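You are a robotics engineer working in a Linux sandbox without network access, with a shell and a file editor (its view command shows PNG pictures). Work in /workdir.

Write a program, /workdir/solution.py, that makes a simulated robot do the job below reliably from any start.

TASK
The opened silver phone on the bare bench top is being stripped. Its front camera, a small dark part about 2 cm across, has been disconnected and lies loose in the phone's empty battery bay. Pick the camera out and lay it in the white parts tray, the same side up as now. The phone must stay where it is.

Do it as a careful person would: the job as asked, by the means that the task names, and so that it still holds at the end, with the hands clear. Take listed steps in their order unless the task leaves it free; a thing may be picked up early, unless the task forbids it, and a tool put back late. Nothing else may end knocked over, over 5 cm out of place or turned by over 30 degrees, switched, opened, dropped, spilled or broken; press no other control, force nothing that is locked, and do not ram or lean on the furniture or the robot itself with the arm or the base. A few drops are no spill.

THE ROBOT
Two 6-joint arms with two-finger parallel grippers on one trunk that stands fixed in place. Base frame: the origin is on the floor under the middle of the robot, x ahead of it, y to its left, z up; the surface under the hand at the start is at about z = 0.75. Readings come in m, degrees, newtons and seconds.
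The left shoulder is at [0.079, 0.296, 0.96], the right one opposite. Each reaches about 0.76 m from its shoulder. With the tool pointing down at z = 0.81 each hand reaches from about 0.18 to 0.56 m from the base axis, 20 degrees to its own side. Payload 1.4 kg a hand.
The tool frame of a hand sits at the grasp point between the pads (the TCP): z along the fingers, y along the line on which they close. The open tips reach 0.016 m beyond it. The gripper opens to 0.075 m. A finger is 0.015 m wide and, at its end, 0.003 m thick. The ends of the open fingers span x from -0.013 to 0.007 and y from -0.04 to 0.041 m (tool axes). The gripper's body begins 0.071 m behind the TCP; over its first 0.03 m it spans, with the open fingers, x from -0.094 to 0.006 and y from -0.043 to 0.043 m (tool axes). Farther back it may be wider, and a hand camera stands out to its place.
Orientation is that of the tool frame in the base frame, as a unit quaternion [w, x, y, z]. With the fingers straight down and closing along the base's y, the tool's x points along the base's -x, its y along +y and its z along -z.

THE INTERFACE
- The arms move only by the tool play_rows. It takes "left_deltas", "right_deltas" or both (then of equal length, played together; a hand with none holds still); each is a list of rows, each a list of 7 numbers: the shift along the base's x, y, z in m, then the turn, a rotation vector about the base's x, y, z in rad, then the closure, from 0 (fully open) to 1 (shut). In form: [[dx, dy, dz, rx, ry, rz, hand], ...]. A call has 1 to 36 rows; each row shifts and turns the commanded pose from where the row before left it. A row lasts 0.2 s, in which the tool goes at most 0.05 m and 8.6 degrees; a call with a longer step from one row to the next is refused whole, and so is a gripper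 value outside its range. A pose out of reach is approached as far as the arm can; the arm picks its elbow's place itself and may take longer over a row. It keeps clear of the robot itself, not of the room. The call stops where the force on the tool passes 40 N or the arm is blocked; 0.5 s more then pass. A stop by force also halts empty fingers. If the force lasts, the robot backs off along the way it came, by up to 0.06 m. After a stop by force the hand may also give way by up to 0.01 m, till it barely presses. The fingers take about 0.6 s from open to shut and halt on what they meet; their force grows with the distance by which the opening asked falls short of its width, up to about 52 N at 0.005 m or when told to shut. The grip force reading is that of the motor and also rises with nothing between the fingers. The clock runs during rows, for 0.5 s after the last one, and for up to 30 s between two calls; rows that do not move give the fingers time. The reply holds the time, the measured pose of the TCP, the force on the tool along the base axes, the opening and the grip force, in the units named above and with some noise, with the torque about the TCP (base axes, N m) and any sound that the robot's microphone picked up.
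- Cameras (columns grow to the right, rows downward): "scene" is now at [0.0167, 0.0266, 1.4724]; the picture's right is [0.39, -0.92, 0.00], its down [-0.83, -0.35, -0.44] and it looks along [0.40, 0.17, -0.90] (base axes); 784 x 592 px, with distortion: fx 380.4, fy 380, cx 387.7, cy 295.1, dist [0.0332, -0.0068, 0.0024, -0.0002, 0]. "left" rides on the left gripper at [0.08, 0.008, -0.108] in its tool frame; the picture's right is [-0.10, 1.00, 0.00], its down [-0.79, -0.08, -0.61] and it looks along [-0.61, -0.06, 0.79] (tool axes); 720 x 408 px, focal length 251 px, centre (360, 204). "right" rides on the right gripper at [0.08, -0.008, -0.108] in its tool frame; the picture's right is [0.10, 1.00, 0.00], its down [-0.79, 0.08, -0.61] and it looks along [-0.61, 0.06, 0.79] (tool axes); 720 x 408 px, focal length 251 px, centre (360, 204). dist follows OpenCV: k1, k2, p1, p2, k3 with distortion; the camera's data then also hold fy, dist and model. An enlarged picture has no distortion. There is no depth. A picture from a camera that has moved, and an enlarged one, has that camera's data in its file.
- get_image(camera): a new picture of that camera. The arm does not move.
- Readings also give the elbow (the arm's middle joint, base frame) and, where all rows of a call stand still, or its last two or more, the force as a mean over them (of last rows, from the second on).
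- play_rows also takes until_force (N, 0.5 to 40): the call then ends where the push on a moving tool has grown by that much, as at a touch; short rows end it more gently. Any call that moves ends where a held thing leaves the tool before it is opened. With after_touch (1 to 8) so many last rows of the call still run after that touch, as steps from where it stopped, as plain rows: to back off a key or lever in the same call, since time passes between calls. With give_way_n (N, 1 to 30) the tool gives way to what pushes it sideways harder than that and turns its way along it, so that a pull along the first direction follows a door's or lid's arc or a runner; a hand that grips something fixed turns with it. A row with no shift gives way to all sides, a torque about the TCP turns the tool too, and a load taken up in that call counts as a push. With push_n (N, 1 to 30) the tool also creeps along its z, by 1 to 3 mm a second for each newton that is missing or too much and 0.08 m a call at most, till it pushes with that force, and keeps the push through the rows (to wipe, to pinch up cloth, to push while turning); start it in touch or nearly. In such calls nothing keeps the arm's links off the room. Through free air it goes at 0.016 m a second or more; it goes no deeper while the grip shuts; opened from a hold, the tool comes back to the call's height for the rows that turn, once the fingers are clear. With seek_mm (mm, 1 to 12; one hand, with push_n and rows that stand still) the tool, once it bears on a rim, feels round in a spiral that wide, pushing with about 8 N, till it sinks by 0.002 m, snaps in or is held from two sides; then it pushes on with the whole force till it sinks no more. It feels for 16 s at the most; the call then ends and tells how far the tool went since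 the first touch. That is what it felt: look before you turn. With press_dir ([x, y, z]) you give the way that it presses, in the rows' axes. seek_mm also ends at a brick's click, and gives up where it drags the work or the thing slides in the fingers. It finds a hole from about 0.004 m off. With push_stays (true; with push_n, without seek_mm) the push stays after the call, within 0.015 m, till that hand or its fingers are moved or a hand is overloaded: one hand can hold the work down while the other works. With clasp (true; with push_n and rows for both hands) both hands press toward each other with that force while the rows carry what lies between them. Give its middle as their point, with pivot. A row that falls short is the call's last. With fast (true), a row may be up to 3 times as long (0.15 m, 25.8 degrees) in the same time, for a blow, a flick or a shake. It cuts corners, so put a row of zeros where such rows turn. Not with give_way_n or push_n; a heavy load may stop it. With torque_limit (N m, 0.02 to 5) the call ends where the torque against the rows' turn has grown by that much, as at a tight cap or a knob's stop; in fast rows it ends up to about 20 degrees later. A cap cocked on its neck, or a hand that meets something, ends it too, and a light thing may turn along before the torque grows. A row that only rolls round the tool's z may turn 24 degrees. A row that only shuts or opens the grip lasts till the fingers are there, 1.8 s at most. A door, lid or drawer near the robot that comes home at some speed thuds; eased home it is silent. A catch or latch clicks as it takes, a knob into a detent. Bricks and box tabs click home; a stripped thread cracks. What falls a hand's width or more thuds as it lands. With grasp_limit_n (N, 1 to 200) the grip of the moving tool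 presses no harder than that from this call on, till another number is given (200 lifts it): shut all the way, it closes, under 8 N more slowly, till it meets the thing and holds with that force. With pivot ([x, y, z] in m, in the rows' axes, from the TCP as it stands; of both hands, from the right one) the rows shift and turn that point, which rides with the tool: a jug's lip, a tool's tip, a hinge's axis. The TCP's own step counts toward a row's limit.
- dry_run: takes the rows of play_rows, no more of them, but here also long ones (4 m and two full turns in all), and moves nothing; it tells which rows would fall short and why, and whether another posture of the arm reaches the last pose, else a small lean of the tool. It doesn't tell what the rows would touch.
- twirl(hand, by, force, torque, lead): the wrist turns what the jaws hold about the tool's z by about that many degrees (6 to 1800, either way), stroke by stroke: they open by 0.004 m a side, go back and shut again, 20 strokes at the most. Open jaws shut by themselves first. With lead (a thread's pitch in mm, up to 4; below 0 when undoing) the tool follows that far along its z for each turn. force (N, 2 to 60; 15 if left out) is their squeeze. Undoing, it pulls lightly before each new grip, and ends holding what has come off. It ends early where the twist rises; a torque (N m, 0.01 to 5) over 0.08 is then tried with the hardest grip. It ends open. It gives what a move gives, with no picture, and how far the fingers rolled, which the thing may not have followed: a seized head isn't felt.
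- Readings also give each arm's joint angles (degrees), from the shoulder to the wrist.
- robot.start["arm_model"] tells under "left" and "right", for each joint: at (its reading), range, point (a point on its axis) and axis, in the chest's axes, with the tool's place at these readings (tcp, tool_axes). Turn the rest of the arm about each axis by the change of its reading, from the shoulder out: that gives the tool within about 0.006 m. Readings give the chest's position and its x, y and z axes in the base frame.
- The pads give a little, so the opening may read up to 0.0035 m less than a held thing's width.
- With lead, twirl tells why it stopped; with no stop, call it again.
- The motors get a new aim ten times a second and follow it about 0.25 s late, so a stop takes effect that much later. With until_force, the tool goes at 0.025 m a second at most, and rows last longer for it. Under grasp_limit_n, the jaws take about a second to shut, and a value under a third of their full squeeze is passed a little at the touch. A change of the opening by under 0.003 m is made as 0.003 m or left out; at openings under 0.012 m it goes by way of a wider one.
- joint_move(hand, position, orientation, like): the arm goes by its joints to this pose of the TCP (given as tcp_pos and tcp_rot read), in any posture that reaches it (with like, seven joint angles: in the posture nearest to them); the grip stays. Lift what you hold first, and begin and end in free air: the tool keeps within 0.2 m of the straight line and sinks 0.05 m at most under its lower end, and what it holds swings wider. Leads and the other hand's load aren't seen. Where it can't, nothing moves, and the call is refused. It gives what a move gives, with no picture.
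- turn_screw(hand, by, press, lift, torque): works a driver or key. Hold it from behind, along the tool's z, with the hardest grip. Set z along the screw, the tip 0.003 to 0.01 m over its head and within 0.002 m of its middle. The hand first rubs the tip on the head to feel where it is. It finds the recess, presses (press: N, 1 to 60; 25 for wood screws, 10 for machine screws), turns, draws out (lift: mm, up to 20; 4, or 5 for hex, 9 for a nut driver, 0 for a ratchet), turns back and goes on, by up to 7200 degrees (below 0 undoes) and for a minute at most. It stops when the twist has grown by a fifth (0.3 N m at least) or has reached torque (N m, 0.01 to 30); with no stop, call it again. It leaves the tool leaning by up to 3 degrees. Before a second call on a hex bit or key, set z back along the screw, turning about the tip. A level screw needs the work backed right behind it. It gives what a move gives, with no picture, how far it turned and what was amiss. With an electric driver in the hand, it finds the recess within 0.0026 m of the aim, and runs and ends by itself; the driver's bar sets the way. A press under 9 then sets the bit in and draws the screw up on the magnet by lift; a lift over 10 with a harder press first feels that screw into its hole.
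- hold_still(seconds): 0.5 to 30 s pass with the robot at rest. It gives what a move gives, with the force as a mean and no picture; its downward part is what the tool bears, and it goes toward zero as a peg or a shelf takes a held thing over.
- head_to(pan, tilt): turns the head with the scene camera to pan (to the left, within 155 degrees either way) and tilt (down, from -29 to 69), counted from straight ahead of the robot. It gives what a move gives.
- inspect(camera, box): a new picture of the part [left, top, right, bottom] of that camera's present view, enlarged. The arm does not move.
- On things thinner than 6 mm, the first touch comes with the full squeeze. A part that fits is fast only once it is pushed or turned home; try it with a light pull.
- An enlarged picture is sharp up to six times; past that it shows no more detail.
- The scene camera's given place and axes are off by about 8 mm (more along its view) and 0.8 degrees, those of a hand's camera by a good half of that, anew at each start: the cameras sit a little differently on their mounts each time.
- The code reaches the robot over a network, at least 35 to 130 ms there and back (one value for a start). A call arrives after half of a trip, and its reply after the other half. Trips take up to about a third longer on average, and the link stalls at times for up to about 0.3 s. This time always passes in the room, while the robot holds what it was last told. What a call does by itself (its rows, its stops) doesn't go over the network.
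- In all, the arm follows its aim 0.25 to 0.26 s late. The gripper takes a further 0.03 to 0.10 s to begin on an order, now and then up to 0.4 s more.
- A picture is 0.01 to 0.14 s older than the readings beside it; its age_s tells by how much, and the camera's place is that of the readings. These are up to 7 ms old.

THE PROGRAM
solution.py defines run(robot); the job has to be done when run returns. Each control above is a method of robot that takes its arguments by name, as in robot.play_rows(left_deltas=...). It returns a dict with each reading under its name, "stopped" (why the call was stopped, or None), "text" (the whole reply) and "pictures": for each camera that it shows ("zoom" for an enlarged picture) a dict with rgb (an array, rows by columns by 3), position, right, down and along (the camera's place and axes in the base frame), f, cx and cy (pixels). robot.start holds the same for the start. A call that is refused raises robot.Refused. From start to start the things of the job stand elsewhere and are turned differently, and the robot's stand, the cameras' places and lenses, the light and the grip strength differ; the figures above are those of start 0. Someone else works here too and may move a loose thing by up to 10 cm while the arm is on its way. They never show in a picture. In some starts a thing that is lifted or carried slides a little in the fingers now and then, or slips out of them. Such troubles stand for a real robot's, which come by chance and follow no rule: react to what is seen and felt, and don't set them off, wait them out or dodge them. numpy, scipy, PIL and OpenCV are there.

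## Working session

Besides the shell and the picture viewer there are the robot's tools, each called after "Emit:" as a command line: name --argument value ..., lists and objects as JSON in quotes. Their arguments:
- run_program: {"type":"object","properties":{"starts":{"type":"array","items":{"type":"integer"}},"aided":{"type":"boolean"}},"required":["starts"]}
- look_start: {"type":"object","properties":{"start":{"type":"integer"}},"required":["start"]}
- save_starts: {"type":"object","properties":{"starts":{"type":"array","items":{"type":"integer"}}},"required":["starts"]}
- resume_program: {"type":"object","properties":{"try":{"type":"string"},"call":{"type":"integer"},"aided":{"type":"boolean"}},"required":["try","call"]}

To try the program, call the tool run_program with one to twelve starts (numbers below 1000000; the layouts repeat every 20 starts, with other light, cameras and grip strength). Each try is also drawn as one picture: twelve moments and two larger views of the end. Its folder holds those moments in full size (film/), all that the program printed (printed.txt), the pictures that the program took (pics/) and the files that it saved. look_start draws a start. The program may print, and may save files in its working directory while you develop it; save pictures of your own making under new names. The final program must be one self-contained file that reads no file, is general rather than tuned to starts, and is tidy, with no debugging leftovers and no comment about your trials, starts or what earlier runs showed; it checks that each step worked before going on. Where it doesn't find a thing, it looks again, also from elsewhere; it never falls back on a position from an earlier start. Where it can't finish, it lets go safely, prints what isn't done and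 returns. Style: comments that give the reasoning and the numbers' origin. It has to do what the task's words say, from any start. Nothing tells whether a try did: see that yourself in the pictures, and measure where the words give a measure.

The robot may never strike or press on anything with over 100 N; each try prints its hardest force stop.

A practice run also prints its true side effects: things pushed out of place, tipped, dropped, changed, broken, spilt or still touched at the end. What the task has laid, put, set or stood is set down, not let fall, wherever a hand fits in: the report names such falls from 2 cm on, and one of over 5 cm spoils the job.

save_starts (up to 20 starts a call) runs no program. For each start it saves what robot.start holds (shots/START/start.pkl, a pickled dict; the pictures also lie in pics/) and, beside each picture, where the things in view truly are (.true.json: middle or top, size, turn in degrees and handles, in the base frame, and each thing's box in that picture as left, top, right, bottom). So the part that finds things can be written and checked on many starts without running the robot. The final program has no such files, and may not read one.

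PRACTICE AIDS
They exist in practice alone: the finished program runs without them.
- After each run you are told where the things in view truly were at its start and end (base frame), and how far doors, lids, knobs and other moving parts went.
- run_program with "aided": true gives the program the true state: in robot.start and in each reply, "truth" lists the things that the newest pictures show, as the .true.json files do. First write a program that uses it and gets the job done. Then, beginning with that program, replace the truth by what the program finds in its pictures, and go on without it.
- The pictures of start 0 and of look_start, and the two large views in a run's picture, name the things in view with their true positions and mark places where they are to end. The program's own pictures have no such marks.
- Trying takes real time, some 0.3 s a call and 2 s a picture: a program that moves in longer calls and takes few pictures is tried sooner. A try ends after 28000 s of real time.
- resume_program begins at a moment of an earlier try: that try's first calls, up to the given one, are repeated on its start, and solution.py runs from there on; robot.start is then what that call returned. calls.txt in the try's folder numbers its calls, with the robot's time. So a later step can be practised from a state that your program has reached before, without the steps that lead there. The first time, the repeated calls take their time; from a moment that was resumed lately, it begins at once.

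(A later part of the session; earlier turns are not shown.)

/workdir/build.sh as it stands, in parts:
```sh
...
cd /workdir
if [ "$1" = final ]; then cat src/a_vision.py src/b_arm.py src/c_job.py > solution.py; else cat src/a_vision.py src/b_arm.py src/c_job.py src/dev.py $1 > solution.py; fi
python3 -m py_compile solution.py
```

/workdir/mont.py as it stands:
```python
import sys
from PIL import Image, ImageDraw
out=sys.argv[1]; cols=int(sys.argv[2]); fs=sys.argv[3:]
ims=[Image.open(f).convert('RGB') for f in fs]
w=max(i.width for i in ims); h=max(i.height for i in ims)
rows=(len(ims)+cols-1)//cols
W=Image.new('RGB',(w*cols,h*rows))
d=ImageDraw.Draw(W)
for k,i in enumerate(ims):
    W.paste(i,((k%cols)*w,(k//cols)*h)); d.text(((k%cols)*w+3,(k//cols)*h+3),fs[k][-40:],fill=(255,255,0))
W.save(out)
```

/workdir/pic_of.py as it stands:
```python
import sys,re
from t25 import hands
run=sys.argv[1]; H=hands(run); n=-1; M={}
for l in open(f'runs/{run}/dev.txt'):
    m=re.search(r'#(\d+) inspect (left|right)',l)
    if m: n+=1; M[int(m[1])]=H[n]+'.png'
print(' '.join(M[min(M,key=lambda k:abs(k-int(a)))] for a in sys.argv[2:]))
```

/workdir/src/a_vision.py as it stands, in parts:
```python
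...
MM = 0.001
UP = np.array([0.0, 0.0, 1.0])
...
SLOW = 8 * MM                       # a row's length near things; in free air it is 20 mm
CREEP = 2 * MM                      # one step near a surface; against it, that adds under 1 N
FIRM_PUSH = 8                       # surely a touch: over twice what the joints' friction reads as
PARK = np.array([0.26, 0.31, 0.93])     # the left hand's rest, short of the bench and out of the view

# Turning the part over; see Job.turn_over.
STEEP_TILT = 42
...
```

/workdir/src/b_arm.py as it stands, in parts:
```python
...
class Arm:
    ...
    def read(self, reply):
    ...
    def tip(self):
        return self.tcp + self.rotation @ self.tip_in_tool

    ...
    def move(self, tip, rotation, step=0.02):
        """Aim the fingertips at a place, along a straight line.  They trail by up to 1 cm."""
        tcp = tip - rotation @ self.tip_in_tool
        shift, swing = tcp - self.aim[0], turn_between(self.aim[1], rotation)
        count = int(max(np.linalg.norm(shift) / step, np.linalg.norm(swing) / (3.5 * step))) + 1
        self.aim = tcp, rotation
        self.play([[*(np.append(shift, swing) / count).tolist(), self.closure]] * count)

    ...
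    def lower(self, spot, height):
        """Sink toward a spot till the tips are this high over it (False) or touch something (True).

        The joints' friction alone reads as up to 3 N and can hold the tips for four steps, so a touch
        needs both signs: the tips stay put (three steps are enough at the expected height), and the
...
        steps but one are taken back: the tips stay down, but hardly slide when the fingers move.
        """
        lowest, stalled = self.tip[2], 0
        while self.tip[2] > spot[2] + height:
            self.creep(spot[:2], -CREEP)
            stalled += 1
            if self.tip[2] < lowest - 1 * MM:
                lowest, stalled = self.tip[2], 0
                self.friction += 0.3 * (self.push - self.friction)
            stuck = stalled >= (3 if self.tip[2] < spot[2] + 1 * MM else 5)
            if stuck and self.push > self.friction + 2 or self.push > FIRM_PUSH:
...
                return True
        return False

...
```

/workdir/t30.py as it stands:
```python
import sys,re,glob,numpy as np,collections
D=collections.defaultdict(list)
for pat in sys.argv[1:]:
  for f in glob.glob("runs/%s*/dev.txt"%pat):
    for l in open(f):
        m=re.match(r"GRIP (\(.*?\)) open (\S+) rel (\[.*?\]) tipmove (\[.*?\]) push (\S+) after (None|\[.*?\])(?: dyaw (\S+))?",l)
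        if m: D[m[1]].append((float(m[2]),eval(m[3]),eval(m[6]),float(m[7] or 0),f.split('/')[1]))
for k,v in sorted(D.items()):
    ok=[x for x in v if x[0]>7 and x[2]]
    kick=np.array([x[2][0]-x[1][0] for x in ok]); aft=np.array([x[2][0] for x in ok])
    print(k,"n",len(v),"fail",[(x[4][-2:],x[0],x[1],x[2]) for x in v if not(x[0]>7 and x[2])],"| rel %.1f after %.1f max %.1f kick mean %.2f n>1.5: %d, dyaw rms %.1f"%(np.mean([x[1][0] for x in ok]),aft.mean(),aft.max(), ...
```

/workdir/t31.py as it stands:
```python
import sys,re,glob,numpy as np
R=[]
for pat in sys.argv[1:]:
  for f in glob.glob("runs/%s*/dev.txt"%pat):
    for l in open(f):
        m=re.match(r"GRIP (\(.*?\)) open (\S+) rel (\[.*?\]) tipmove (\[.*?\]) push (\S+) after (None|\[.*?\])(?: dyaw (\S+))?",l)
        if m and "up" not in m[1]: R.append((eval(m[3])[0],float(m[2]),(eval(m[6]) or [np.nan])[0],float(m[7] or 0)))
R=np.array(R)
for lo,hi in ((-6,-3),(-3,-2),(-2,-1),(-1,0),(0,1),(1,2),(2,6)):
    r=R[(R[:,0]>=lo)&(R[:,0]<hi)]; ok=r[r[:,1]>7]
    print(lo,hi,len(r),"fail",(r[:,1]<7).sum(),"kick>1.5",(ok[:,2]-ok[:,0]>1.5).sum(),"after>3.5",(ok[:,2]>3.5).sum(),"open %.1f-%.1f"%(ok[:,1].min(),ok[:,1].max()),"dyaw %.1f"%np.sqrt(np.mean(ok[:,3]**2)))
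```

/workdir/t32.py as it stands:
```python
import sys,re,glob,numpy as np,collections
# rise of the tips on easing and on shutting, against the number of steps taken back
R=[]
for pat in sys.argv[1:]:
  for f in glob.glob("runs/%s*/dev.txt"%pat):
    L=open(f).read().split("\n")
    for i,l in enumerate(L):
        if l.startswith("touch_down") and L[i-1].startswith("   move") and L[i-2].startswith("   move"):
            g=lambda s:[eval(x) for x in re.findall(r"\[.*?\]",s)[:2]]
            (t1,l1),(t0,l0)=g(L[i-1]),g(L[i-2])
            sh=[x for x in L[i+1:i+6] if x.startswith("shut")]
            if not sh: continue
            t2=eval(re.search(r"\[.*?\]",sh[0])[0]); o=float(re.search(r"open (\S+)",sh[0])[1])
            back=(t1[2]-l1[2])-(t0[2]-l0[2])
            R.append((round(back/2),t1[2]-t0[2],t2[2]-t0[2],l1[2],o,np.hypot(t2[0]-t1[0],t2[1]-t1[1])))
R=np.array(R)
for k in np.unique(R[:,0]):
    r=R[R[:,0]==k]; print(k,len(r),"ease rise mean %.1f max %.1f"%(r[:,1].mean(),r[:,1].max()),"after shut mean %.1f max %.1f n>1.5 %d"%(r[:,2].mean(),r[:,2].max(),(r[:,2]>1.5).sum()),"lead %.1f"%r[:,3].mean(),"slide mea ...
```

Emit:
run_program --starts '[45,27,21,48]' --aided true

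```text
start 45: the program ran to its end; ended at 1541 s after 1943 calls; force stops 0; side effects: none; picture: runs/060_start45/film.png
truly, at the start (base frame, m): front camera middle [0.476, 0.099, 0.753], turned -90.0 degrees; white parts tray top [0.394, -0.031, 0.753], turned 178.0 degrees; opened phone middle [0.48, 0.09, 0.753], turned -90.0 degrees; parts tray middle [0.394, -0.031, 0.757], turned 178.0 degrees; speaker module middle [0.43, 0.07, 0.753], turned -90.0 degrees; logic board middle [0.49, 0.082, 0.753], turned -90.0 degrees; rear camera middle [0.541, 0.07, 0.753], turned -90.0 degrees; tweezer arm middle [0.759, -0.136, 0.792], turned to 3.2 degrees (shut 0.0, open 3.0); fan rotor middle [0.597, 0.459, 1.156], turned to -0.2 degrees (shut 0.0, open 360.0)
truly, at the end (base frame, m): front camera middle [0.396, -0.021, 0.756], turned -135.0 degrees; white parts tray top [0.395, -0.02, 0.753], turned 178.0 degrees; opened phone middle [0.476, 0.096, 0.753], turned -90.0 degrees; parts tray middle [0.395, -0.02, 0.757], turned 178.0 degrees; speaker module middle [0.425, 0.076, 0.753], turned -90.0 degrees; logic board middle [0.485, 0.087, 0.753], turned -90.0 degrees; tweezer arm middle [0.759, -0.136, 0.792], turned to 3.2 degrees (shut 0.0, open 3.0); speaker module middle [0.699, 0.256, 0.8], turned -85.0 degrees; repair mat middle [0.8, 0.0, 0.786], turned -88.0 degrees; lap desk middle [0.817, 0.028, 0.766], turned -90.0 degrees
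truly, parts that move: tweezer arm turns from 0 (shut) to 3 (open) degrees: 3.2 at the start, 3.2 to 3.2 on the way, 3.2 at the end; fan rotor turns from 0 (shut) to 360 (open) degrees: -0.2 at the start, -0.2 to -0.2 on the way, -0.2 at the end; fan dial turns from 0 (shut) to 120 (open) degrees: 0 at the start, 0 to 0 on the way, 0 at the end; tilting fan head turns from 0 (shut) to 30 (open) degrees: -0 at the start, -0 to -0 on the way, -0 at the end
(-2.2, '') 44/45

start 27: the program ran to its end; ended at 1082 s after 1421 calls; force stops 0; side effects: none; picture: runs/060_start27/film.png
truly, at the start (base frame, m): front camera middle [0.476, 0.149, 0.753], turned -90.0 degrees; white parts tray top [0.45, -0.088, 0.753], turned 84.0 degrees; opened phone middle [0.48, 0.14, 0.753], turned -90.0 degrees; parts tray middle [0.45, -0.088, 0.757], turned 84.0 degrees; speaker module middle [0.43, 0.12, 0.753], turned -90.0 degrees; logic board middle [0.489, 0.132, 0.753], turned -90.0 degrees; fan dial middle [0.566, 0.581, 0.951], turned to 0.0 degrees (shut 0.0, open 120.0); fan rotor middle [0.597, 0.51, 1.156], turned to -0.2 degrees (shut 0.0, open 360.0); tilting fan head middle [0.597, 0.539, 1.157], turned to -0.0 degrees (shut 0.0, open 30.0); table fan middle [0.601, 0.574, 0.935], turned -90.0 degrees
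truly, at the end (base frame, m): front camera middle [0.456, -0.11, 0.756], turned -70.0 degrees; white parts tray top [0.458, -0.097, 0.753], turned 85.0 degrees; opened phone middle [0.48, 0.14, 0.753], turned -90.0 degrees; parts tray middle [0.458, -0.097, 0.757], turned 85.0 degrees; speaker module middle [0.43, 0.12, 0.753], turned -90.0 degrees; logic board middle [0.49, 0.132, 0.753], turned -90.0 degrees; rear camera middle [0.541, 0.12, 0.753], turned -90.0 degrees; curved tweezers middle [0.769, -0.089, 0.787], turned -5.0 degrees; tweezer arm middle [0.759, -0.086, 0.792], turned to 3.2 degrees (shut 0.0, open 3.0); repair mat middle [0.8, 0.05, 0.786], turned -88.0 degrees; lap desk middle [0.817, 0.078, 0.766], turned -90.0 degrees; flat screwdriver middle [0.873, -0.045, 0.799], turned 177.0 degrees; table fan middle [0.601, 0.574, 0.935], turned -90.0 degrees; cross screwdriver swivel middle [0.879, -0.168, 0.822], turned to -1.6 degrees (shut 0.0, open 360.0); fan rotor middle [0.597, 0.51, 1.156], turned to -0.2 degrees (shut 0.0, open 360.0); cross screwdriver middle [0.893, -0.114, 0.812], turned -14.0 degrees
truly, parts that move: fan dial turns from 0 (shut) to 120 (open) degrees: 0 at the start, 0 to 0 on the way, 0 at the end; fan rotor turns from 0 (shut) to 360 (open) degrees: -0.2 at the start, -0.2 to -0.2 on the way, -0.2 at the end; tilting fan head turns from 0 (shut) to 30 (open) degrees: -0 at the start, -0 to -0 on the way, -0 at the end; tweezer arm turns from 0 (shut) to 3 (open) degrees: 3.2 at the start, 3.2 to 3.2 on the way, 3.2 at the end; cross screwdriver swivel turns from 0 (shut) to 360 (open) degrees: -1.6 at the start, -1.6 to -1.6 on the way, -1.6 at the end
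(-2.2, '') 44/45

start 21: the program ran to its end; ended at 1449 s after 1872 calls; force stops 0; side effects: none; picture: runs/060_start21/film.png
truly, at the start (base frame, m): front camera middle [0.426, 0.099, 0.753], turned -90.0 degrees; white parts tray top [0.337, -0.108, 0.753], turned -27.0 degrees; opened phone middle [0.43, 0.09, 0.753], turned -90.0 degrees; parts tray middle [0.337, -0.108, 0.757], turned -27.0 degrees; speaker module middle [0.38, 0.07, 0.753], turned -90.0 degrees; logic board middle [0.439, 0.082, 0.753], turned -90.0 degrees; rear camera middle [0.491, 0.07, 0.753], turned -90.0 degrees; fan rotor middle [0.547, 0.46, 1.156], turned to -0.2 degrees (shut 0.0, open 360.0); tweezer arm middle [0.709, -0.136, 0.792], turned to 3.2 degrees (shut 0.0, open 3.0)
truly, at the end (base frame, m): front camera middle [0.368, -0.117, 0.756], turned -56.0 degrees; white parts tray top [0.351, -0.116, 0.753], turned -26.0 degrees; opened phone middle [0.43, 0.09, 0.753], turned -90.0 degrees; parts tray middle [0.351, -0.116, 0.757], turned -26.0 degrees; speaker module middle [0.38, 0.07, 0.753], turned -90.0 degrees; logic board middle [0.439, 0.082, 0.753], turned -90.0 degrees; rear camera middle [0.491, 0.07, 0.753], turned -90.0 degrees; curved tweezers middle [0.719, -0.139, 0.787], turned -5.0 degrees; tweezer arm middle [0.709, -0.136, 0.792], turned to 3.2 degrees (shut 0.0, open 3.0); table fan middle [0.551, 0.524, 0.935], turned -90.0 degrees; fan rotor middle [0.547, 0.46, 1.156], turned to -0.2 degrees (shut 0.0, open 360.0); tilting fan head middle [0.547, 0.489, 1.157], turned to -0.0 degrees (shut 0.0, open 30.0); right folding leg middle [0.768, -0.087, 0.76], turned to 0.1 degrees (shut 0.0, open 102.0); repair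 mat middle [0.75, 0.0, 0.786], turned -88.0 degrees; speaker module middle [0.649, 0.256, 0.8], turned -85.0 degrees; lap desk middle [0.767, 0.028, 0.766], turned -90.0 degrees
truly, parts that move: fan rotor turns from 0 (shut) to 360 (open) degrees: -0.2 at the start, -0.2 to -0.2 on the way, -0.2 at the end; tweezer arm turns from 0 (shut) to 3 (open) degrees: 3.2 at the start, 3.2 to 3.2 on the way, 3.2 at the end; tilting fan head turns from 0 (shut) to 30 (open) degrees: -0 at the start, -0 to -0 on the way, -0 at the end; right folding leg turns from 0 (shut) to 102 (open) degrees: 0.1 at the start, 0.1 to 0.1 on the way, 0.1 at the end
(-2.2, '') 44/45

start 48: the program ran to its end; ended at 1308 s after 1644 calls; force stops 0; side effects: none; picture: runs/060_start48/film.png
truly, at the start (base frame, m): front camera middle [0.426, 0.149, 0.753], turned -90.0 degrees; white parts tray top [0.374, -0.109, 0.753], turned -84.0 degrees; opened phone middle [0.43, 0.14, 0.753], turned -90.0 degrees; parts tray middle [0.374, -0.109, 0.757], turned -84.0 degrees; speaker module middle [0.38, 0.12, 0.753], turned -90.0 degrees; logic board middle [0.44, 0.132, 0.753], turned -90.0 degrees; rear camera middle [0.491, 0.12, 0.753], turned -90.0 degrees; speaker module middle [0.649, 0.306, 0.8], turned -85.0 degrees; speaker module middle [0.662, 0.301, 0.793], turned -82.0 degrees; tweezer arm middle [0.709, -0.086, 0.792], turned to 3.2 degrees (shut 0.0, open 3.0); curved tweezers middle [0.719, -0.089, 0.787], turned -5.0 degrees; opened phone middle [0.697, 0.33, 0.8], turned -85.0 degrees; logic board middle [0.707, 0.322, 0.799], turned -85.0 degrees; opened phone middle [0.709, 0.327, 0.793], turned -82.0 degrees; mobile phone middle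 [0.71, 0.324, 0.786], turned -88.0 degrees; logic board middle [0.72, 0.321, 0.792], turned -82.0 degrees
truly, at the end (base frame, m): front camera middle [0.39, -0.132, 0.756], turned -55.0 degrees; white parts tray top [0.375, -0.112, 0.753], turned -83.0 degrees; opened phone middle [0.43, 0.14, 0.753], turned -90.0 degrees; parts tray middle [0.375, -0.112, 0.757], turned -83.0 degrees; speaker module middle [0.38, 0.12, 0.753], turned -90.0 degrees; logic board middle [0.44, 0.132, 0.753], turned -90.0 degrees; rear camera middle [0.491, 0.12, 0.753], turned -90.0 degrees; tweezer arm middle [0.709, -0.086, 0.792], turned to 3.2 degrees (shut 0.0, open 3.0); fan rotor middle [0.547, 0.509, 1.156], turned to -0.2 degrees (shut 0.0, open 360.0); repair mat middle [0.75, 0.05, 0.786], turned -88.0 degrees; table fan middle [0.551, 0.574, 0.935], turned -90.0 degrees; speaker module middle [0.649, 0.306, 0.8], turned -85.0 degrees; tilting fan head middle [0.547, 0.539, 1.157], turned to -0.0 degrees (shut 0.0, open 30.0); lap desk middle [0.767, 0.078, 0.766], turned -90.0 degrees; cross screwdriver swivel middle [0.829, -0.168, 0.822], turned to -1.6 degrees (shut 0.0, open 360.0); flat screwdriver middle [0.823, -0.046, 0.799], turned 177.0 degrees
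truly, parts that move: tweezer arm turns from 0 (shut) to 3 (open) degrees: 3.2 at the start, 3.2 to 3.2 on the way, 3.2 at the end; fan rotor turns from 0 (shut) to 360 (open) degrees: -0.2 at the start, -0.2 to -0.2 on the way, -0.2 at the end; tilting fan head turns from 0 (shut) to 30 (open) degrees: -0 at the start, -0 to -0 on the way, -0 at the end; cross screwdriver swivel turns from 0 (shut) to 360 (open) degrees: -1.6 at the start, -1.6 to -1.6 on the way, -1.6 at the end
(-2.2, '') 45/45
```

```bash
cd /workdir && python3 t30.py 060; grep -h SETBACK runs/060*/dev.txt | cut -c1-90 | sort | uniq -c; python3 t32.py 060; python3 t31.py 060 2>/dev/null
```

```text
(-2.2, '') n 180 fail [('27', 0.0, [-2.6, -0.9, 0.0], None), ('45', 0.0, [0.9, -1.7, 0.0], [3.6, -0.0, 2.2]), ('21', 0.0, [0.9, -2.1, 0.6], [0.4, -2.1, 0.3])] | rel -1.1 after -1.0 max 2.8 kick mean 0.14 n>1.5: 3, dyaw rms 2.7
      3 SETBACK the fingers did not close on the part
      1 SETBACK the fingers did not come down beside the part
      1 SETBACK the left arm: stopped in row 8 (left hand): the held thing left the tool; the comm
      1 SETBACK the part is not where it was
      1 SETBACK the right arm: stopped in row 5 (right hand): the held thing left the tool; the co
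2.0 7 ease rise mean 0.3 max 0.5 after shut mean 0.2 max 1.2 n>1.5 0 lead 10.2 slide mean 1.7 max 3.2 fail 3
3.0 1 ease rise mean 0.6 max 0.6 after shut mean 1.0 max 1.0 n>1.5 0 lead 7.6 slide mean 0.7 max 0.7 fail 0
4.0 3 ease rise mean 0.8 max 0.9 after shut mean 1.1 max 1.3 n>1.5 0 lead 7.7 slide mean 1.8 max 4.2 fail 0
-6 -3 5 fail 0 kick>1.5 0 after>3.5 0 open 9.2-10.5 dyaw 2.4
-3 -2 27 fail 1 kick>1.5 2 after>3.5 0 open 9.1-10.5 dyaw 3.0
-2 -1 63 fail 0 kick>1.5 0 after>3.5 0 open 9.1-10.6 dyaw 2.6
-1 0 56 fail 0 kick>1.5 0 after>3.5 0 open 9.1-10.8 dyaw 2.7
0 1 29 fail 2 kick>1.5 1 after>3.5 0 open 9.2-10.6 dyaw 2.7
```

```bash
cd /workdir && for s in 45 21 27; do echo "--- $s"; grep -E "GRIP.*open 0.0|SETBACK|choose_grasp|^shut.*open (0|1[2-9])|== pick" -n runs/060_start$s/dev.txt | cut -c1-110; done; grep -B30 "GRIP.*open 0.0" runs/060_start45/dev.txt | grep -v fit_part | sed -E 's/ phone \[.*//; s/Fxy.*//' | cut -c1-110 | tail -22
```

```text
--- 45
12:   choose_grasp Grasp(left 0 6 g0)
13:   choose_grasp room 6.5 floor 1 cube
62:shut tip [477.9, 94.7, 750.9] open 0.0 grip 39.7
65:SETBACK the fingers did not close on the part
87:   choose_grasp Grasp(left -54 6 g-180)
88:   choose_grasp room 3.6 floor 5 cube
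133:shut tip [433.0, 110.5, 755.3] open 0.0 grip 0.1
136:SETBACK the fingers did not close on the part
159:   choose_grasp Grasp(left -54 6 g-180)
160:   choose_grasp room 2.0 floor 5 cube
199:shut tip [436.6, 108.8, 754.9] open 0.0 grip 42.2
202:SETBACK the fingers did not close on the part
226:   choose_grasp Grasp(left -34 6 g-180)
227:   choose_grasp room 13.2 floor 5 cube
309:== pick Grasp(left -30 6 g-180)
313:SETBACK the left arm: stopped in row 8 (left hand): the held thing left the tool; the commanded pose is no
327:   choose_grasp Grasp(right 126 6 g0)
328:   choose_grasp room 28.9 floor 3 cube
347:SETBACK the part is not where it was
359:   choose_grasp Grasp(right 126 6 g0)
360:   choose_grasp room 7.3 floor 3 cube
414:== pick Grasp(right 124 6 g0)
1813:SETBACK the right arm: stopped in row 5 (right hand): the held thing left the tool; the commanded pose is
1838:   choose_grasp Grasp(left 38 6 g0)
1839:   choose_grasp room 30.0 floor 3 cube
1966:== pick Grasp(left 40 6 g0)
2069:shut tip [398.1, -35.6, 762.0] open 0.0 grip 0.1
2073:GRIP (-2.2, '') open 0.0 rel [0.9, -1.7, 0.0] tipmove [0.0, 0.0, 0.0] push -1.0 after [3.6, -0.0, 2.2] dy
2095:   choose_grasp Grasp(left -42 6 g0)
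2096:   choose_grasp room 29.7 floor 3 cube
2148:== pick Grasp(left -42 6 g0)
--- 21
12:   choose_grasp Grasp(left 0 6 g0)
13:   choose_grasp room 6.1 floor 1 cube
69:== pick Grasp(left 0 6 g0)
1779:shut tip [336.3, -94.9, 772.1] open 0.0 grip 30.8
1783:GRIP (-2.2, '') open 0.0 rel [0.9, -2.1, 0.6] tipmove [0.0, 0.0, 0.0] push -0.5 after [0.4, -2.1, 0.3] dy
1804:   choose_grasp Grasp(right -64 6 g0)
1805:   choose_grasp room 35.8 floor 3 cube
1861:== pick Grasp(right -64 6 g0)
--- 27
12:   choose_grasp Grasp(left 0 6 g0)
13:   choose_grasp room 5.7 floor 1 cube
70:== pick Grasp(left 0 6 g0)
465:shut tip [441.6, -89.4, 761.8] open 0.0 grip 1.9
469:GRIP (-2.2, '') open 0.0 rel [-2.6, -0.9, 0.0] tipmove [0.0, 0.0, 0.0] push 3.3 after None  roll -1.8
491:   choose_grasp Grasp(right -38 6 g0)
492:   choose_grasp room 17.8 floor 3 cube
549:== pick Grasp(right -40 6 g0)
   move l tip [396.1, -34.8, 768.7] lead [-2.3, 0.5, 1.4] open 17.4 Fz 0.4 
   move l tip [397.4, -36.1, 768.0] lead [-0.4, -1.4, 2.8] open 17.4 Fz 0.0 
   move l tip [395.1, -34.1, 762.8] lead [-1.5, -0.6, -0.5] open 17.4 Fz 0.6 
  #1358 inspect left camera [398.0, -20.0, 756.0] -133 t0 
   locate_camera None
sight_part tip-spot [0.6, -1.0, 5.2] yaw -43 offset [6.8, -4.4, 4.5]
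   move l tip [396.4, -34.8, 762.6] lead [-0.3, -1.9, 1.3] open 17.4 Fz 0.5 
   move l tip [394.3, -31.9, 758.6] lead [-1.8, 0.2, -0.7] open 17.4 Fz -0.9 
   move l tip [393.9, -31.8, 757.8] lead [-2.8, 0.8, 0.5] open 17.4 Fz -0.1 
   move l tip [393.7, -32.1, 757.6] lead [-3.7, 1.2, 2.3] open 17.4 Fz 0.4 
   move l tip [395.9, -33.0, 757.7] lead [-2.3, 0.7, 4.4] open 17.4 Fz 2.5 
   move l tip [395.4, -34.6, 759.9] lead [-2.8, -0.9, 2.6] open 17.4 Fz -1.0 
touch_down tip [395.4, -34.6, 759.9] open 17.4 grip 0.1
  #1365 inspect left camera [398.0, -20.0, 756.0] -133 t0 
sight_part tip-spot [2.8, -1.4, 0.0] yaw -43 offset [6.8, -4.4, 4.5]
== straddle 0.7599
  #1366 inspect left camera [398.0, -20.0, 756.0] -133 t0 
sight_part tip-spot [0.9, -1.7, 0.0] yaw -43 offset [6.8, -4.4, 4.5]
shut tip [398.1, -35.6, 762.0] open 0.0 grip 0.1
  #1368 inspect left camera [397.0, -21.0, 756.0] -132 t0 
sight_part tip-spot [3.6, -0.0, 2.2] yaw -41 offset [6.8, -4.4, 4.5]
GRIP (-2.2, '') open 0.0 rel [0.9, -1.7, 0.0] tipmove [0.0, 0.0, 0.0] push -1.0 after [3.6, -0.0, 2.2] dyaw 2 
```

```bash
cd /workdir && sed -n '36,66p' runs/060_start45/dev.txt | grep -v fit_part | sed -E 's/ phone \[.*//' | cut -c1-120; grep -m3 "#.*get_image" runs/060_start45/dev.txt | cut -c1-120;  python3 mont.py /tmp/m.png 2 $(python3 pic_of.py 060_start45 $(sed -n '50,62p' runs/060_start45/dev.txt | grep -o '#[0-9]*' | tail -1 | tr -d '#') $(sed -n '120,133p' runs/060_start45/dev.txt | grep -o '#[0-9]*' | tail -1 | tr -d '#') $(sed -n '185,199p' runs/060_start45/dev.txt | grep -o '#[0-9]*' | tail -1 | tr -d '#')) $(python3 pic_of.py 060_start27 $(sed -n '455,465p' runs/060_start27/dev.txt | grep -o '#[0-9]*' | tail -1 | tr -d '#'))
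```

```text
   move l tip [477.5, 95.5, 766.5] lead [1.8, -0.5, 5.3] open 17.8 Fz 1.3 Fxy 1.8 t 22.5
   move l tip [478.3, 94.6, 765.7] lead [2.9, -1.3, 6.4] open 17.8 Fz 0.7 Fxy 5.7 t 23.4
   move l tip [477.6, 94.8, 763.8] lead [3.0, -1.3, 6.6] open 17.8 Fz 1.3 Fxy 4.5 t 24.2
   move l tip [476.7, 95.0, 761.6] lead [2.4, -1.3, 6.4] open 17.8 Fz 2.6 Fxy 6.5 t 25.0
  #23 inspect left camera [476.0, 99.0, 753.0] -90 t0 
   locate_camera (R[2.9, 2.6, 1.7], [382.8, 102.7, 879.4])
sight_part tip-spot [0.5, 0.2, 10.3] yaw 0 offset [6.9, -2.0, 0.3]
   move l tip [477.8, 94.7, 759.8] lead [3.7, -1.5, 6.5] open 17.8 Fz 1.3 Fxy 1.0 t 26.2
   move l tip [477.2, 94.7, 757.3] lead [3.9, -1.5, 6.0] open 17.8 Fz 0.9 Fxy 2.9 t 26.9
   move l tip [475.7, 95.6, 755.0] lead [2.9, -0.7, 5.8] open 17.8 Fz 2.0 Fxy 1.3 t 27.7
   move l tip [476.1, 95.0, 754.5] lead [3.0, -0.9, 7.2] open 17.8 Fz 1.8 Fxy 0.3 t 28.5
   move l tip [476.7, 94.8, 753.0] lead [3.5, -1.0, 7.8] open 17.8 Fz 2.8 Fxy 0.6 t 29.3
   move l tip [476.7, 94.5, 752.5] lead [3.7, -1.3, 9.3] open 17.8 Fz 2.5 Fxy 0.2 t 30.1
   move l tip [476.8, 94.7, 752.2] lead [4.1, -1.2, 11.0] open 17.8 Fz 3.8 Fxy 1.4 t 30.8
   move l tip [476.8, 94.2, 752.2] lead [4.4, -1.8, 13.0] open 17.8 Fz 3.7 Fxy 6.3 t 31.6
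   move l tip [476.9, 94.7, 751.8] lead [4.8, -1.6, 14.6] open 17.8 Fz 4.6 Fxy 0.6 t 32.4
   move l tip [476.7, 94.5, 751.7] lead [4.9, -1.8, 16.5] open 17.8 Fz 7.0 Fxy 3.1 t 33.2
   move l tip [476.8, 94.6, 751.7] lead [5.3, -1.9, 18.5] open 17.8 Fz 7.0 Fxy 3.2 t 33.9
   move l tip [476.9, 94.7, 751.5] lead [5.7, -1.8, 20.3] open 17.8 Fz 7.0 Fxy 4.3 t 34.7
   move l tip [476.9, 94.8, 751.9] lead [5.7, -1.8, 16.7] open 17.8 Fz 6.2 Fxy 5.7 t 35.5
touch_down tip [476.9, 94.8, 751.9] open 17.8 grip 0.1
  #37 inspect left camera [476.0, 99.0, 753.0] -90 t0 
sight_part tip-spot [1.5, 0.4, 0.0] yaw 0 offset [6.9, -2.0, 0.3]
== straddle 0.7519
shut tip [477.9, 94.7, 750.9] open 0.0 grip 39.7
open_to tip [478.7, 93.0, 751.2] open 17.9 grip 0.1
!! pick Setback('the fingers did not close on the part')
SETBACK the fingers did not close on the part
   move l tip [479.4, 91.4, 755.3] lead [0.8, -1.6, 4.1] open 17.9 Fz -0.8 Fxy 1.0 t 40.1
  #4 get_image scene camera [476.0, 99.0, 753.0] -90 t0  phone [480.0, 90.0, 753.0] -90 t0 s tray [394.0, -31.0, 757.0] 
  #51 get_image scene camera [437.0, 115.0, 755.0] 37 t3  phone [480.0, 94.0, 753.0] -90 t0 s tray [394.0, -31.0, 757.0]
  #98 get_image scene camera [443.0, 115.0, 754.0] 37 t4  phone [483.0, 93.0, 753.0] -90 t0 s tray [394.0, -31.0, 757.0]
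```

View /tmp/m.png

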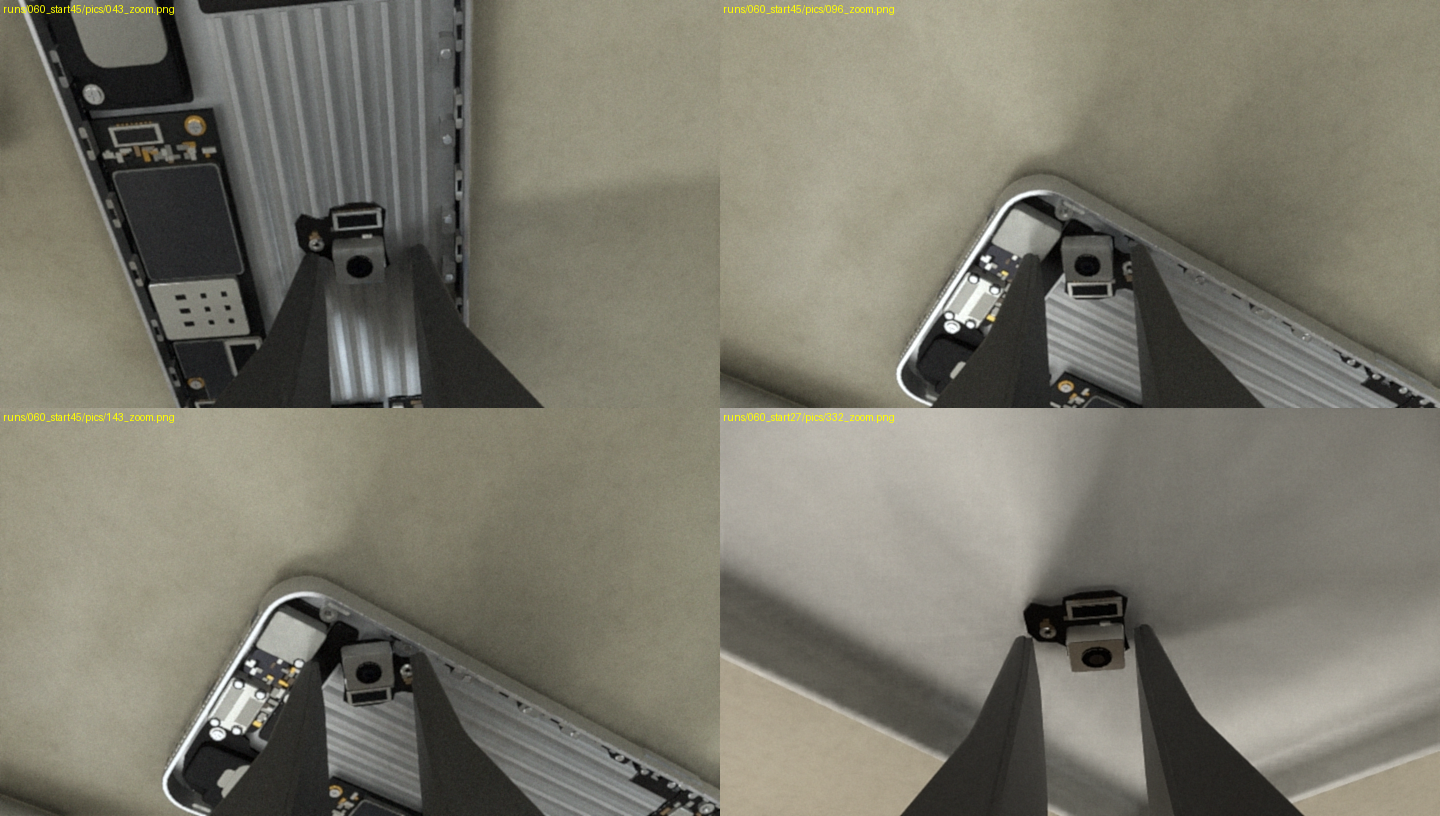

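```bash
cd /workdir && python3 - <<'EOF'
def sub(f,a,b):
    s=open(f).read(); assert s.count(a)==1,(f,a,s.count(a)); open(f,'w').write(s.replace(a,b))
sub('src/b_arm.py','''        force is well over that of free sinking.  At 0.45 N per mm the push is then 3 to 5 N.  All idle
        steps but one are taken back: the tips stay down, but hardly slide when the fingers move.
''','''        force is well over that of free sinking.  The push, by then 3 to 6 N, is eased afterwards.
''')
sub('src/b_arm.py','''            if self.tip[2] < lowest - 1 * MM:
''','''            if self.tip[2] < lowest - (0.8 + 0.2 * stalled) * MM:       # pressed, they yield 0.2 mm a step
''')
sub('src/b_arm.py','''                self.move(self.aimed_tip + max(stalled - 1, 2) * CREEP * UP, self.aim[1])
''','''                excess = self.push - max(RESTING_PUSH, self.friction + 1)
                self.move(self.aimed_tip + max(excess, 0) / STIFFNESS * UP, self.aim[1])
''')
sub('src/a_vision.py','''CREEP = 2 * MM                      # one step near a surface; against it, that adds under 1 N
FIRM_PUSH = 8                       # surely a touch: over twice what the joints' friction reads as
''','''CREEP = 2 * MM                      # one step near a surface
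STIFFNESS = 0.45 / MM               # push per lead of the aim, from the force readings at a touch
FIRM_PUSH = 8                       # surely a touch: over twice what the joints' friction reads as
RESTING_PUSH = 2.5                  # with less the tips can float up; with more they slide as the fingers move
''')
EOF
./build.sh src/exp14.py
```

```text
(no output)
```

Emit:
run_program --starts '[45,27,56]' --aided true

```text
start 45: the program ran to its end; ended at 1336 s after 1739 calls; force stops 0; side effects: none; picture: runs/061_start45/film.png
truly, at the start (base frame, m): front camera middle [0.476, 0.099, 0.753], turned -90.0 degrees; white parts tray top [0.394, -0.031, 0.753], turned 178.0 degrees; opened phone middle [0.48, 0.09, 0.753], turned -90.0 degrees; parts tray middle [0.394, -0.031, 0.757], turned 178.0 degrees; speaker module middle [0.43, 0.07, 0.753], turned -90.0 degrees; logic board middle [0.49, 0.082, 0.753], turned -90.0 degrees; rear camera middle [0.541, 0.07, 0.753], turned -90.0 degrees; tweezer arm middle [0.759, -0.136, 0.792], turned to 3.2 degrees (shut 0.0, open 3.0); fan rotor middle [0.597, 0.459, 1.156], turned to -0.2 degrees (shut 0.0, open 360.0)
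truly, at the end (base frame, m): front camera middle [0.382, -0.038, 0.756], turned -131.0 degrees; white parts tray top [0.391, -0.031, 0.753], turned 178.0 degrees; opened phone middle [0.48, 0.09, 0.753], turned -90.0 degrees; parts tray middle [0.391, -0.031, 0.757], turned 178.0 degrees; speaker module middle [0.43, 0.07, 0.753], turned -90.0 degrees; logic board middle [0.49, 0.082, 0.753], turned -90.0 degrees; curved tweezers middle [0.769, -0.139, 0.787], turned -5.0 degrees; tweezer arm middle [0.759, -0.136, 0.792], turned to 3.2 degrees (shut 0.0, open 3.0); repair mat middle [0.8, 0.0, 0.786], turned -88.0 degrees; speaker module middle [0.699, 0.256, 0.8], turned -85.0 degrees; lap desk middle [0.817, 0.028, 0.766], turned -90.0 degrees
truly, parts that move: tweezer arm turns from 0 (shut) to 3 (open) degrees: 3.2 at the start, 3.2 to 3.2 on the way, 3.2 at the end; fan rotor turns from 0 (shut) to 360 (open) degrees: -0.2 at the start, -0.2 to -0.2 on the way, -0.2 at the end; fan dial turns from 0 (shut) to 120 (open) degrees: 0 at the start, 0 to 0 on the way, 0 at the end; tilting fan head turns from 0 (shut) to 30 (open) degrees: -0 at the start, -0 to -0 on the way, -0 at the end
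(-2.2, '') 44/45

start 27: the program ran to its end; ended at 1026 s after 1338 calls; force stops 0; side effects: none; picture: runs/061_start27/film.png
truly, at the start (base frame, m): front camera middle [0.476, 0.149, 0.753], turned -90.0 degrees; white parts tray top [0.45, -0.088, 0.753], turned 84.0 degrees; opened phone middle [0.48, 0.14, 0.753], turned -90.0 degrees; parts tray middle [0.45, -0.088, 0.757], turned 84.0 degrees; speaker module middle [0.43, 0.12, 0.753], turned -90.0 degrees; logic board middle [0.489, 0.132, 0.753], turned -90.0 degrees; fan dial middle [0.566, 0.581, 0.951], turned to 0.0 degrees (shut 0.0, open 120.0); fan rotor middle [0.597, 0.51, 1.156], turned to -0.2 degrees (shut 0.0, open 360.0); tilting fan head middle [0.597, 0.539, 1.157], turned to -0.0 degrees (shut 0.0, open 30.0); table fan middle [0.601, 0.574, 0.935], turned -90.0 degrees
truly, at the end (base frame, m): front camera middle [0.458, -0.109, 0.756], turned -62.0 degrees; white parts tray top [0.453, -0.091, 0.753], turned 84.0 degrees; opened phone middle [0.48, 0.14, 0.753], turned -90.0 degrees; parts tray middle [0.453, -0.091, 0.757], turned 84.0 degrees; speaker module middle [0.43, 0.12, 0.753], turned -90.0 degrees; logic board middle [0.49, 0.132, 0.753], turned -90.0 degrees; rear camera middle [0.541, 0.12, 0.753], turned -90.0 degrees; curved tweezers middle [0.769, -0.089, 0.787], turned -5.0 degrees; tweezer arm middle [0.759, -0.086, 0.792], turned to 3.2 degrees (shut 0.0, open 3.0); repair mat middle [0.8, 0.05, 0.786], turned -88.0 degrees; lap desk middle [0.817, 0.078, 0.766], turned -90.0 degrees; flat screwdriver middle [0.873, -0.045, 0.799], turned 177.0 degrees; cross screwdriver swivel middle [0.879, -0.168, 0.822], turned to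 -1.6 degrees (shut 0.0, open 360.0); table fan middle [0.601, 0.574, 0.935], turned -90.0 degrees; cross screwdriver middle [0.893, -0.114, 0.812], turned -14.0 degrees; fan rotor middle [0.597, 0.51, 1.156], turned to -0.2 degrees (shut 0.0, open 360.0)
truly, parts that move: fan dial turns from 0 (shut) to 120 (open) degrees: 0 at the start, 0 to 0 on the way, 0 at the end; fan rotor turns from 0 (shut) to 360 (open) degrees: -0.2 at the start, -0.2 to -0.2 on the way, -0.2 at the end; tilting fan head turns from 0 (shut) to 30 (open) degrees: -0 at the start, -0 to -0 on the way, -0 at the end; tweezer arm turns from 0 (shut) to 3 (open) degrees: 3.2 at the start, 3.2 to 3.2 on the way, 3.2 at the end; cross screwdriver swivel turns from 0 (shut) to 360 (open) degrees: -1.6 at the start, -1.6 to -1.6 on the way, -1.6 at the end
(-2.2, '') 44/45

start 56: the program ran to its end; ended at 1345 s after 1651 calls; force stops 1, the hardest at 40 N; side effects: none; picture: runs/061_start56/film.png
truly, at the start (base frame, m): front camera middle [0.426, 0.149, 0.753], turned -90.0 degrees; white parts tray top [0.376, -0.139, 0.753], turned -89.0 degrees; opened phone middle [0.43, 0.14, 0.753], turned -90.0 degrees; parts tray middle [0.376, -0.139, 0.757], turned -89.0 degrees; fan dial middle [0.516, 0.581, 0.951], turned to 0.0 degrees (shut 0.0, open 120.0); fan rotor middle [0.547, 0.509, 1.156], turned to -0.2 degrees (shut 0.0, open 360.0); tilting fan head middle [0.547, 0.539, 1.157], turned to -0.0 degrees (shut 0.0, open 30.0); tweezer arm middle [0.709, -0.086, 0.792], turned to 3.2 degrees (shut 0.0, open 3.0); curved tweezers middle [0.719, -0.089, 0.787], turned -5.0 degrees; speaker module middle [0.38, 0.12, 0.753], turned -90.0 degrees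; logic board middle [0.44, 0.132, 0.753], turned -90.0 degrees; rear camera middle [0.491, 0.12, 0.753], turned -90.0 degrees; table fan middle [0.551, 0.574, 0.935], turned -90.0 degrees; cross screwdriver swivel middle [0.829, -0.168, 0.822], turned to -1.6 degrees (shut 0.0, open 360.0)
truly, at the end (base frame, m): front camera middle [0.378, -0.159, 0.756], turned -68.0 degrees; white parts tray top [0.382, -0.148, 0.753], turned -89.0 degrees; opened phone middle [0.43, 0.14, 0.753], turned -90.0 degrees; parts tray middle [0.382, -0.148, 0.757], turned -89.0 degrees; speaker module middle [0.38, 0.12, 0.753], turned -90.0 degrees; logic board middle [0.44, 0.132, 0.753], turned -90.0 degrees; rear camera middle [0.491, 0.12, 0.753], turned -90.0 degrees; curved tweezers middle [0.719, -0.089, 0.787], turned -5.0 degrees; tweezer arm middle [0.709, -0.086, 0.792], turned to 3.2 degrees (shut 0.0, open 3.0); fan rotor middle [0.547, 0.509, 1.156], turned to -0.2 degrees (shut 0.0, open 360.0); speaker module middle [0.649, 0.306, 0.8], turned -85.0 degrees; table fan middle [0.551, 0.574, 0.935], turned -90.0 degrees; tilting fan head middle [0.547, 0.539, 1.157], turned to -0.0 degrees (shut 0.0, open 30.0); repair mat middle [0.75, 0.05, 0.786], turned -88.0 degrees
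truly, parts that move: fan dial turns from 0 (shut) to 120 (open) degrees: 0 at the start, 0 to 0 on the way, 0 at the end; fan rotor turns from 0 (shut) to 360 (open) degrees: -0.2 at the start, -0.2 to -0.2 on the way, -0.2 at the end; tilting fan head turns from 0 (shut) to 30 (open) degrees: -0 at the start, -0 to -0 on the way, -0 at the end; tweezer arm turns from 0 (shut) to 3 (open) degrees: 3.2 at the start, 3.2 to 3.2 on the way, 3.2 at the end; cross screwdriver swivel turns from 0 (shut) to 360 (open) degrees: -1.6 at the start, -1.6 to -1.6 on the way, -1.6 at the end
(-2.2, '') 44/44
```

```bash
cd /workdir && python3 t30.py 061; grep -h SETBACK runs/061*/dev.txt | cut -c1-90 | sort | uniq -c; python3 t31.py 061 2>/dev/null
```

```text
(-2.2, '') n 134 fail [('45', 0.0, [-1.4, 0.1, 0.0], [-0.2, -2.7, 2.7]), ('27', 0.0, [-0.1, -0.5, 0.0], [3.7, 2.4, 3.2])] | rel -1.2 after -1.1 max 3.6 kick mean 0.14 n>1.5: 3, dyaw rms 3.2
      1 SETBACK the left arm: stopped in row 1 (left hand): the held thing left the tool; the comm
      2 SETBACK the part is not where it was
      1 SETBACK the right arm: stopped in row 1 (right hand): the force on the tool passed its lim
-6 -3 3 fail 0 kick>1.5 0 after>3.5 0 open 9.7-10.4 dyaw 2.8
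-3 -2 29 fail 0 kick>1.5 0 after>3.5 0 open 9.2-10.4 dyaw 2.3
-2 -1 46 fail 1 kick>1.5 2 after>3.5 0 open 9.0-10.6 dyaw 2.8
-1 0 33 fail 1 kick>1.5 0 after>3.5 0 open 9.0-10.5 dyaw 2.3
0 1 22 fail 0 kick>1.5 1 after>3.5 1 open 9.1-10.5 dyaw 5.3
1 2 1 fail 0 kick>1.5 0 after>3.5 0 open 9.6-9.6 dyaw 4.0
```

```bash
cd /workdir && f() { grep -v "fit_part\|locate_cam" | sed -E 's/ phone \[.*//' | cut -c1-125; }; grep -B14 -A5 "STOPPED.*40 N" runs/061_start56/dev.txt | f; for s in 45 27; do echo; grep -B20 "GRIP.*open 0.0" runs/061_start$s/dev.txt | f; done
```

```text
   move r tip [366.3, -141.1, 755.0] lead [3.0, -3.1, 10.0] open 17.5 Fz 3.0 Fxy 1.6 t 1143.2
   move r tip [366.0, -141.1, 754.7] lead [2.7, -3.0, 11.7] open 17.5 Fz 4.9 Fxy 1.7 t 1144.0
   move r tip [366.2, -141.6, 754.4] lead [2.7, -3.5, 13.4] open 17.5 Fz 7.3 Fxy 1.0 t 1144.9
   move r tip [366.0, -141.0, 754.4] lead [2.4, -3.2, 15.4] open 17.5 Fz 7.1 Fxy 3.5 t 1145.7
   move r tip [366.1, -141.0, 754.2] lead [2.3, -3.1, 17.2] open 17.5 Fz 8.9 Fxy 4.4 t 1146.6
   move r tip [366.0, -140.9, 755.1] lead [2.2, -3.0, 6.8] open 17.5 Fz 3.4 Fxy 3.3 t 1147.4
touch_down tip [366.0, -140.9, 755.1] open 17.5 grip 0.4
  #1412 inspect right camera [368.0, -149.0, 756.0] -66 t0 
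sight_part tip-spot [-0.6, 0.5, 0.0] yaw 18 offset [2.1, -3.0, 3.1]
== straddle 0.7551
  #1413 inspect right camera [368.0, -149.0, 756.0] -66 t0 
sight_part tip-spot [-2.9, 0.4, 0.0] yaw 20 offset [2.1, -3.0, 3.1]
STOPPED stopped in row 1 (right hand): the force on the tool passed its limit at 40 N (the readings are from after the stop);
!! shut Setback('the right arm: stopped in row 1 (right hand): the force on the tool passed its limit at 40 N (the readings a
SETBACK the right arm: stopped in row 1 (right hand): the force on the tool passed its limit at 40 N (the readings are from a
open_to tip [368.7, -140.9, 758.7] open 8.1 grip 0.0
== leave_part None
   move r tip [368.7, -140.9, 758.7] lead [0.0, 0.0, -0.1] open 8.1 Fz 0.0 Fxy 1.4 t 1151.5

   move l tip [390.2, -44.0, 766.4] lead [1.8, 0.6, 2.1] open 17.6 Fz 2.2 Fxy 4.3 t 938.3
   move l tip [390.7, -44.4, 764.4] lead [3.3, -0.8, 2.1] open 17.6 Fz 0.5 Fxy 1.8 t 939.0
   move l tip [388.2, -42.4, 759.9] lead [2.1, 0.1, -0.4] open 17.6 Fz 1.0 Fxy 3.3 t 939.8
   move l tip [388.1, -42.4, 758.8] lead [2.0, -0.1, 0.5] open 17.6 Fz -0.3 Fxy 3.8 t 940.6
   move l tip [388.1, -42.5, 758.5] lead [2.0, -0.5, 2.2] open 17.6 Fz 0.5 Fxy 3.5 t 941.4
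   move l tip [388.4, -42.1, 758.0] lead [2.3, -0.3, 3.7] open 17.6 Fz 1.8 Fxy 2.6 t 942.2
   move l tip [388.2, -42.3, 757.9] lead [2.2, -0.6, 5.6] open 17.6 Fz 2.8 Fxy 4.3 t 942.9
   move l tip [388.2, -42.3, 758.0] lead [2.2, -0.6, 5.0] open 17.6 Fz 2.8 Fxy 4.7 t 943.7
touch_down tip [388.2, -42.3, 758.0] open 17.6 grip 0.0
  #1234 inspect left camera [391.0, -28.0, 756.0] -132 t0 
sight_part tip-spot [0.7, 0.0, 0.0] yaw -42 offset [7.1, -1.8, 4.5]
== straddle 0.7580
  #1235 inspect left camera [391.0, -28.0, 756.0] -132 t0 
sight_part tip-spot [-1.4, 0.1, 0.0] yaw -42 offset [7.1, -1.8, 4.5]
shut tip [390.8, -45.1, 760.8] open 0.0 grip 0.0
  #1237 inspect left camera [395.0, -29.0, 756.0] -117 t0 
sight_part tip-spot [-0.2, -2.7, 2.7] yaw -26 offset [7.1, -1.8, 4.5]
GRIP (-2.2, '') open 0.0 rel [-1.4, 0.1, 0.0] tipmove [0.0, 0.0, 0.0] push 2.8 after [-0.2, -2.7, 2.7] dyaw 16 roll 0.2

   move l tip [438.3, -88.8, 767.3] lead [-2.1, 2.4, -4.1] open 17.7 Fz -0.1 Fxy 10.8 t 487.4
   move l tip [441.4, -92.3, 772.0] lead [0.4, -0.7, 2.6] open 17.7 Fz -0.7 Fxy 3.2 t 488.2
   move l tip [440.3, -93.0, 771.2] lead [0.4, -2.8, 3.8] open 17.7 Fz 0.1 Fxy 10.7 t 489.0
   move l tip [437.9, -88.4, 762.5] lead [-1.5, 0.1, -2.9] open 17.7 Fz 0.3 Fxy 13.3 t 489.8
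   move l tip [438.0, -88.3, 762.0] lead [-2.2, 0.6, -1.4] open 17.7 Fz 0.5 Fxy 3.8 t 490.6
   move l tip [439.0, -90.0, 763.6] lead [-1.9, -0.5, 2.2] open 17.7 Fz 0.7 Fxy 6.5 t 491.4
   move l tip [439.4, -89.6, 763.3] lead [-1.6, -0.3, 3.9] open 17.7 Fz 2.3 Fxy 7.1 t 492.1
   move l tip [439.3, -89.9, 763.4] lead [-1.7, -0.7, 4.1] open 17.7 Fz -0.1 Fxy 6.6 t 492.9
touch_down tip [439.3, -89.9, 763.4] open 17.7 grip 0.0
  #652 inspect left camera [444.0, -109.0, 756.0] -142 t0 
sight_part tip-spot [2.1, -0.5, 0.0] yaw -53 offset [-10.0, 13.6, 10.2]
== straddle 0.7634
  #653 inspect left camera [444.0, -109.0, 756.0] -142 t0 
sight_part tip-spot [-0.1, -0.5, 0.0] yaw -53 offset [-10.0, 13.6, 10.2]
shut tip [442.2, -92.1, 766.7] open 0.0 grip 0.0
  #655 inspect left camera [443.0, -110.0, 756.0] -143 t0 
sight_part tip-spot [3.7, 2.4, 3.2] yaw -53 offset [-10.0, 13.6, 10.2]
GRIP (-2.2, '') open 0.0 rel [-0.1, -0.5, 0.0] tipmove [0.0, 0.0, 0.0] push -0.1 after [3.7, 2.4, 3.2] dyaw 0 roll -0.2
```

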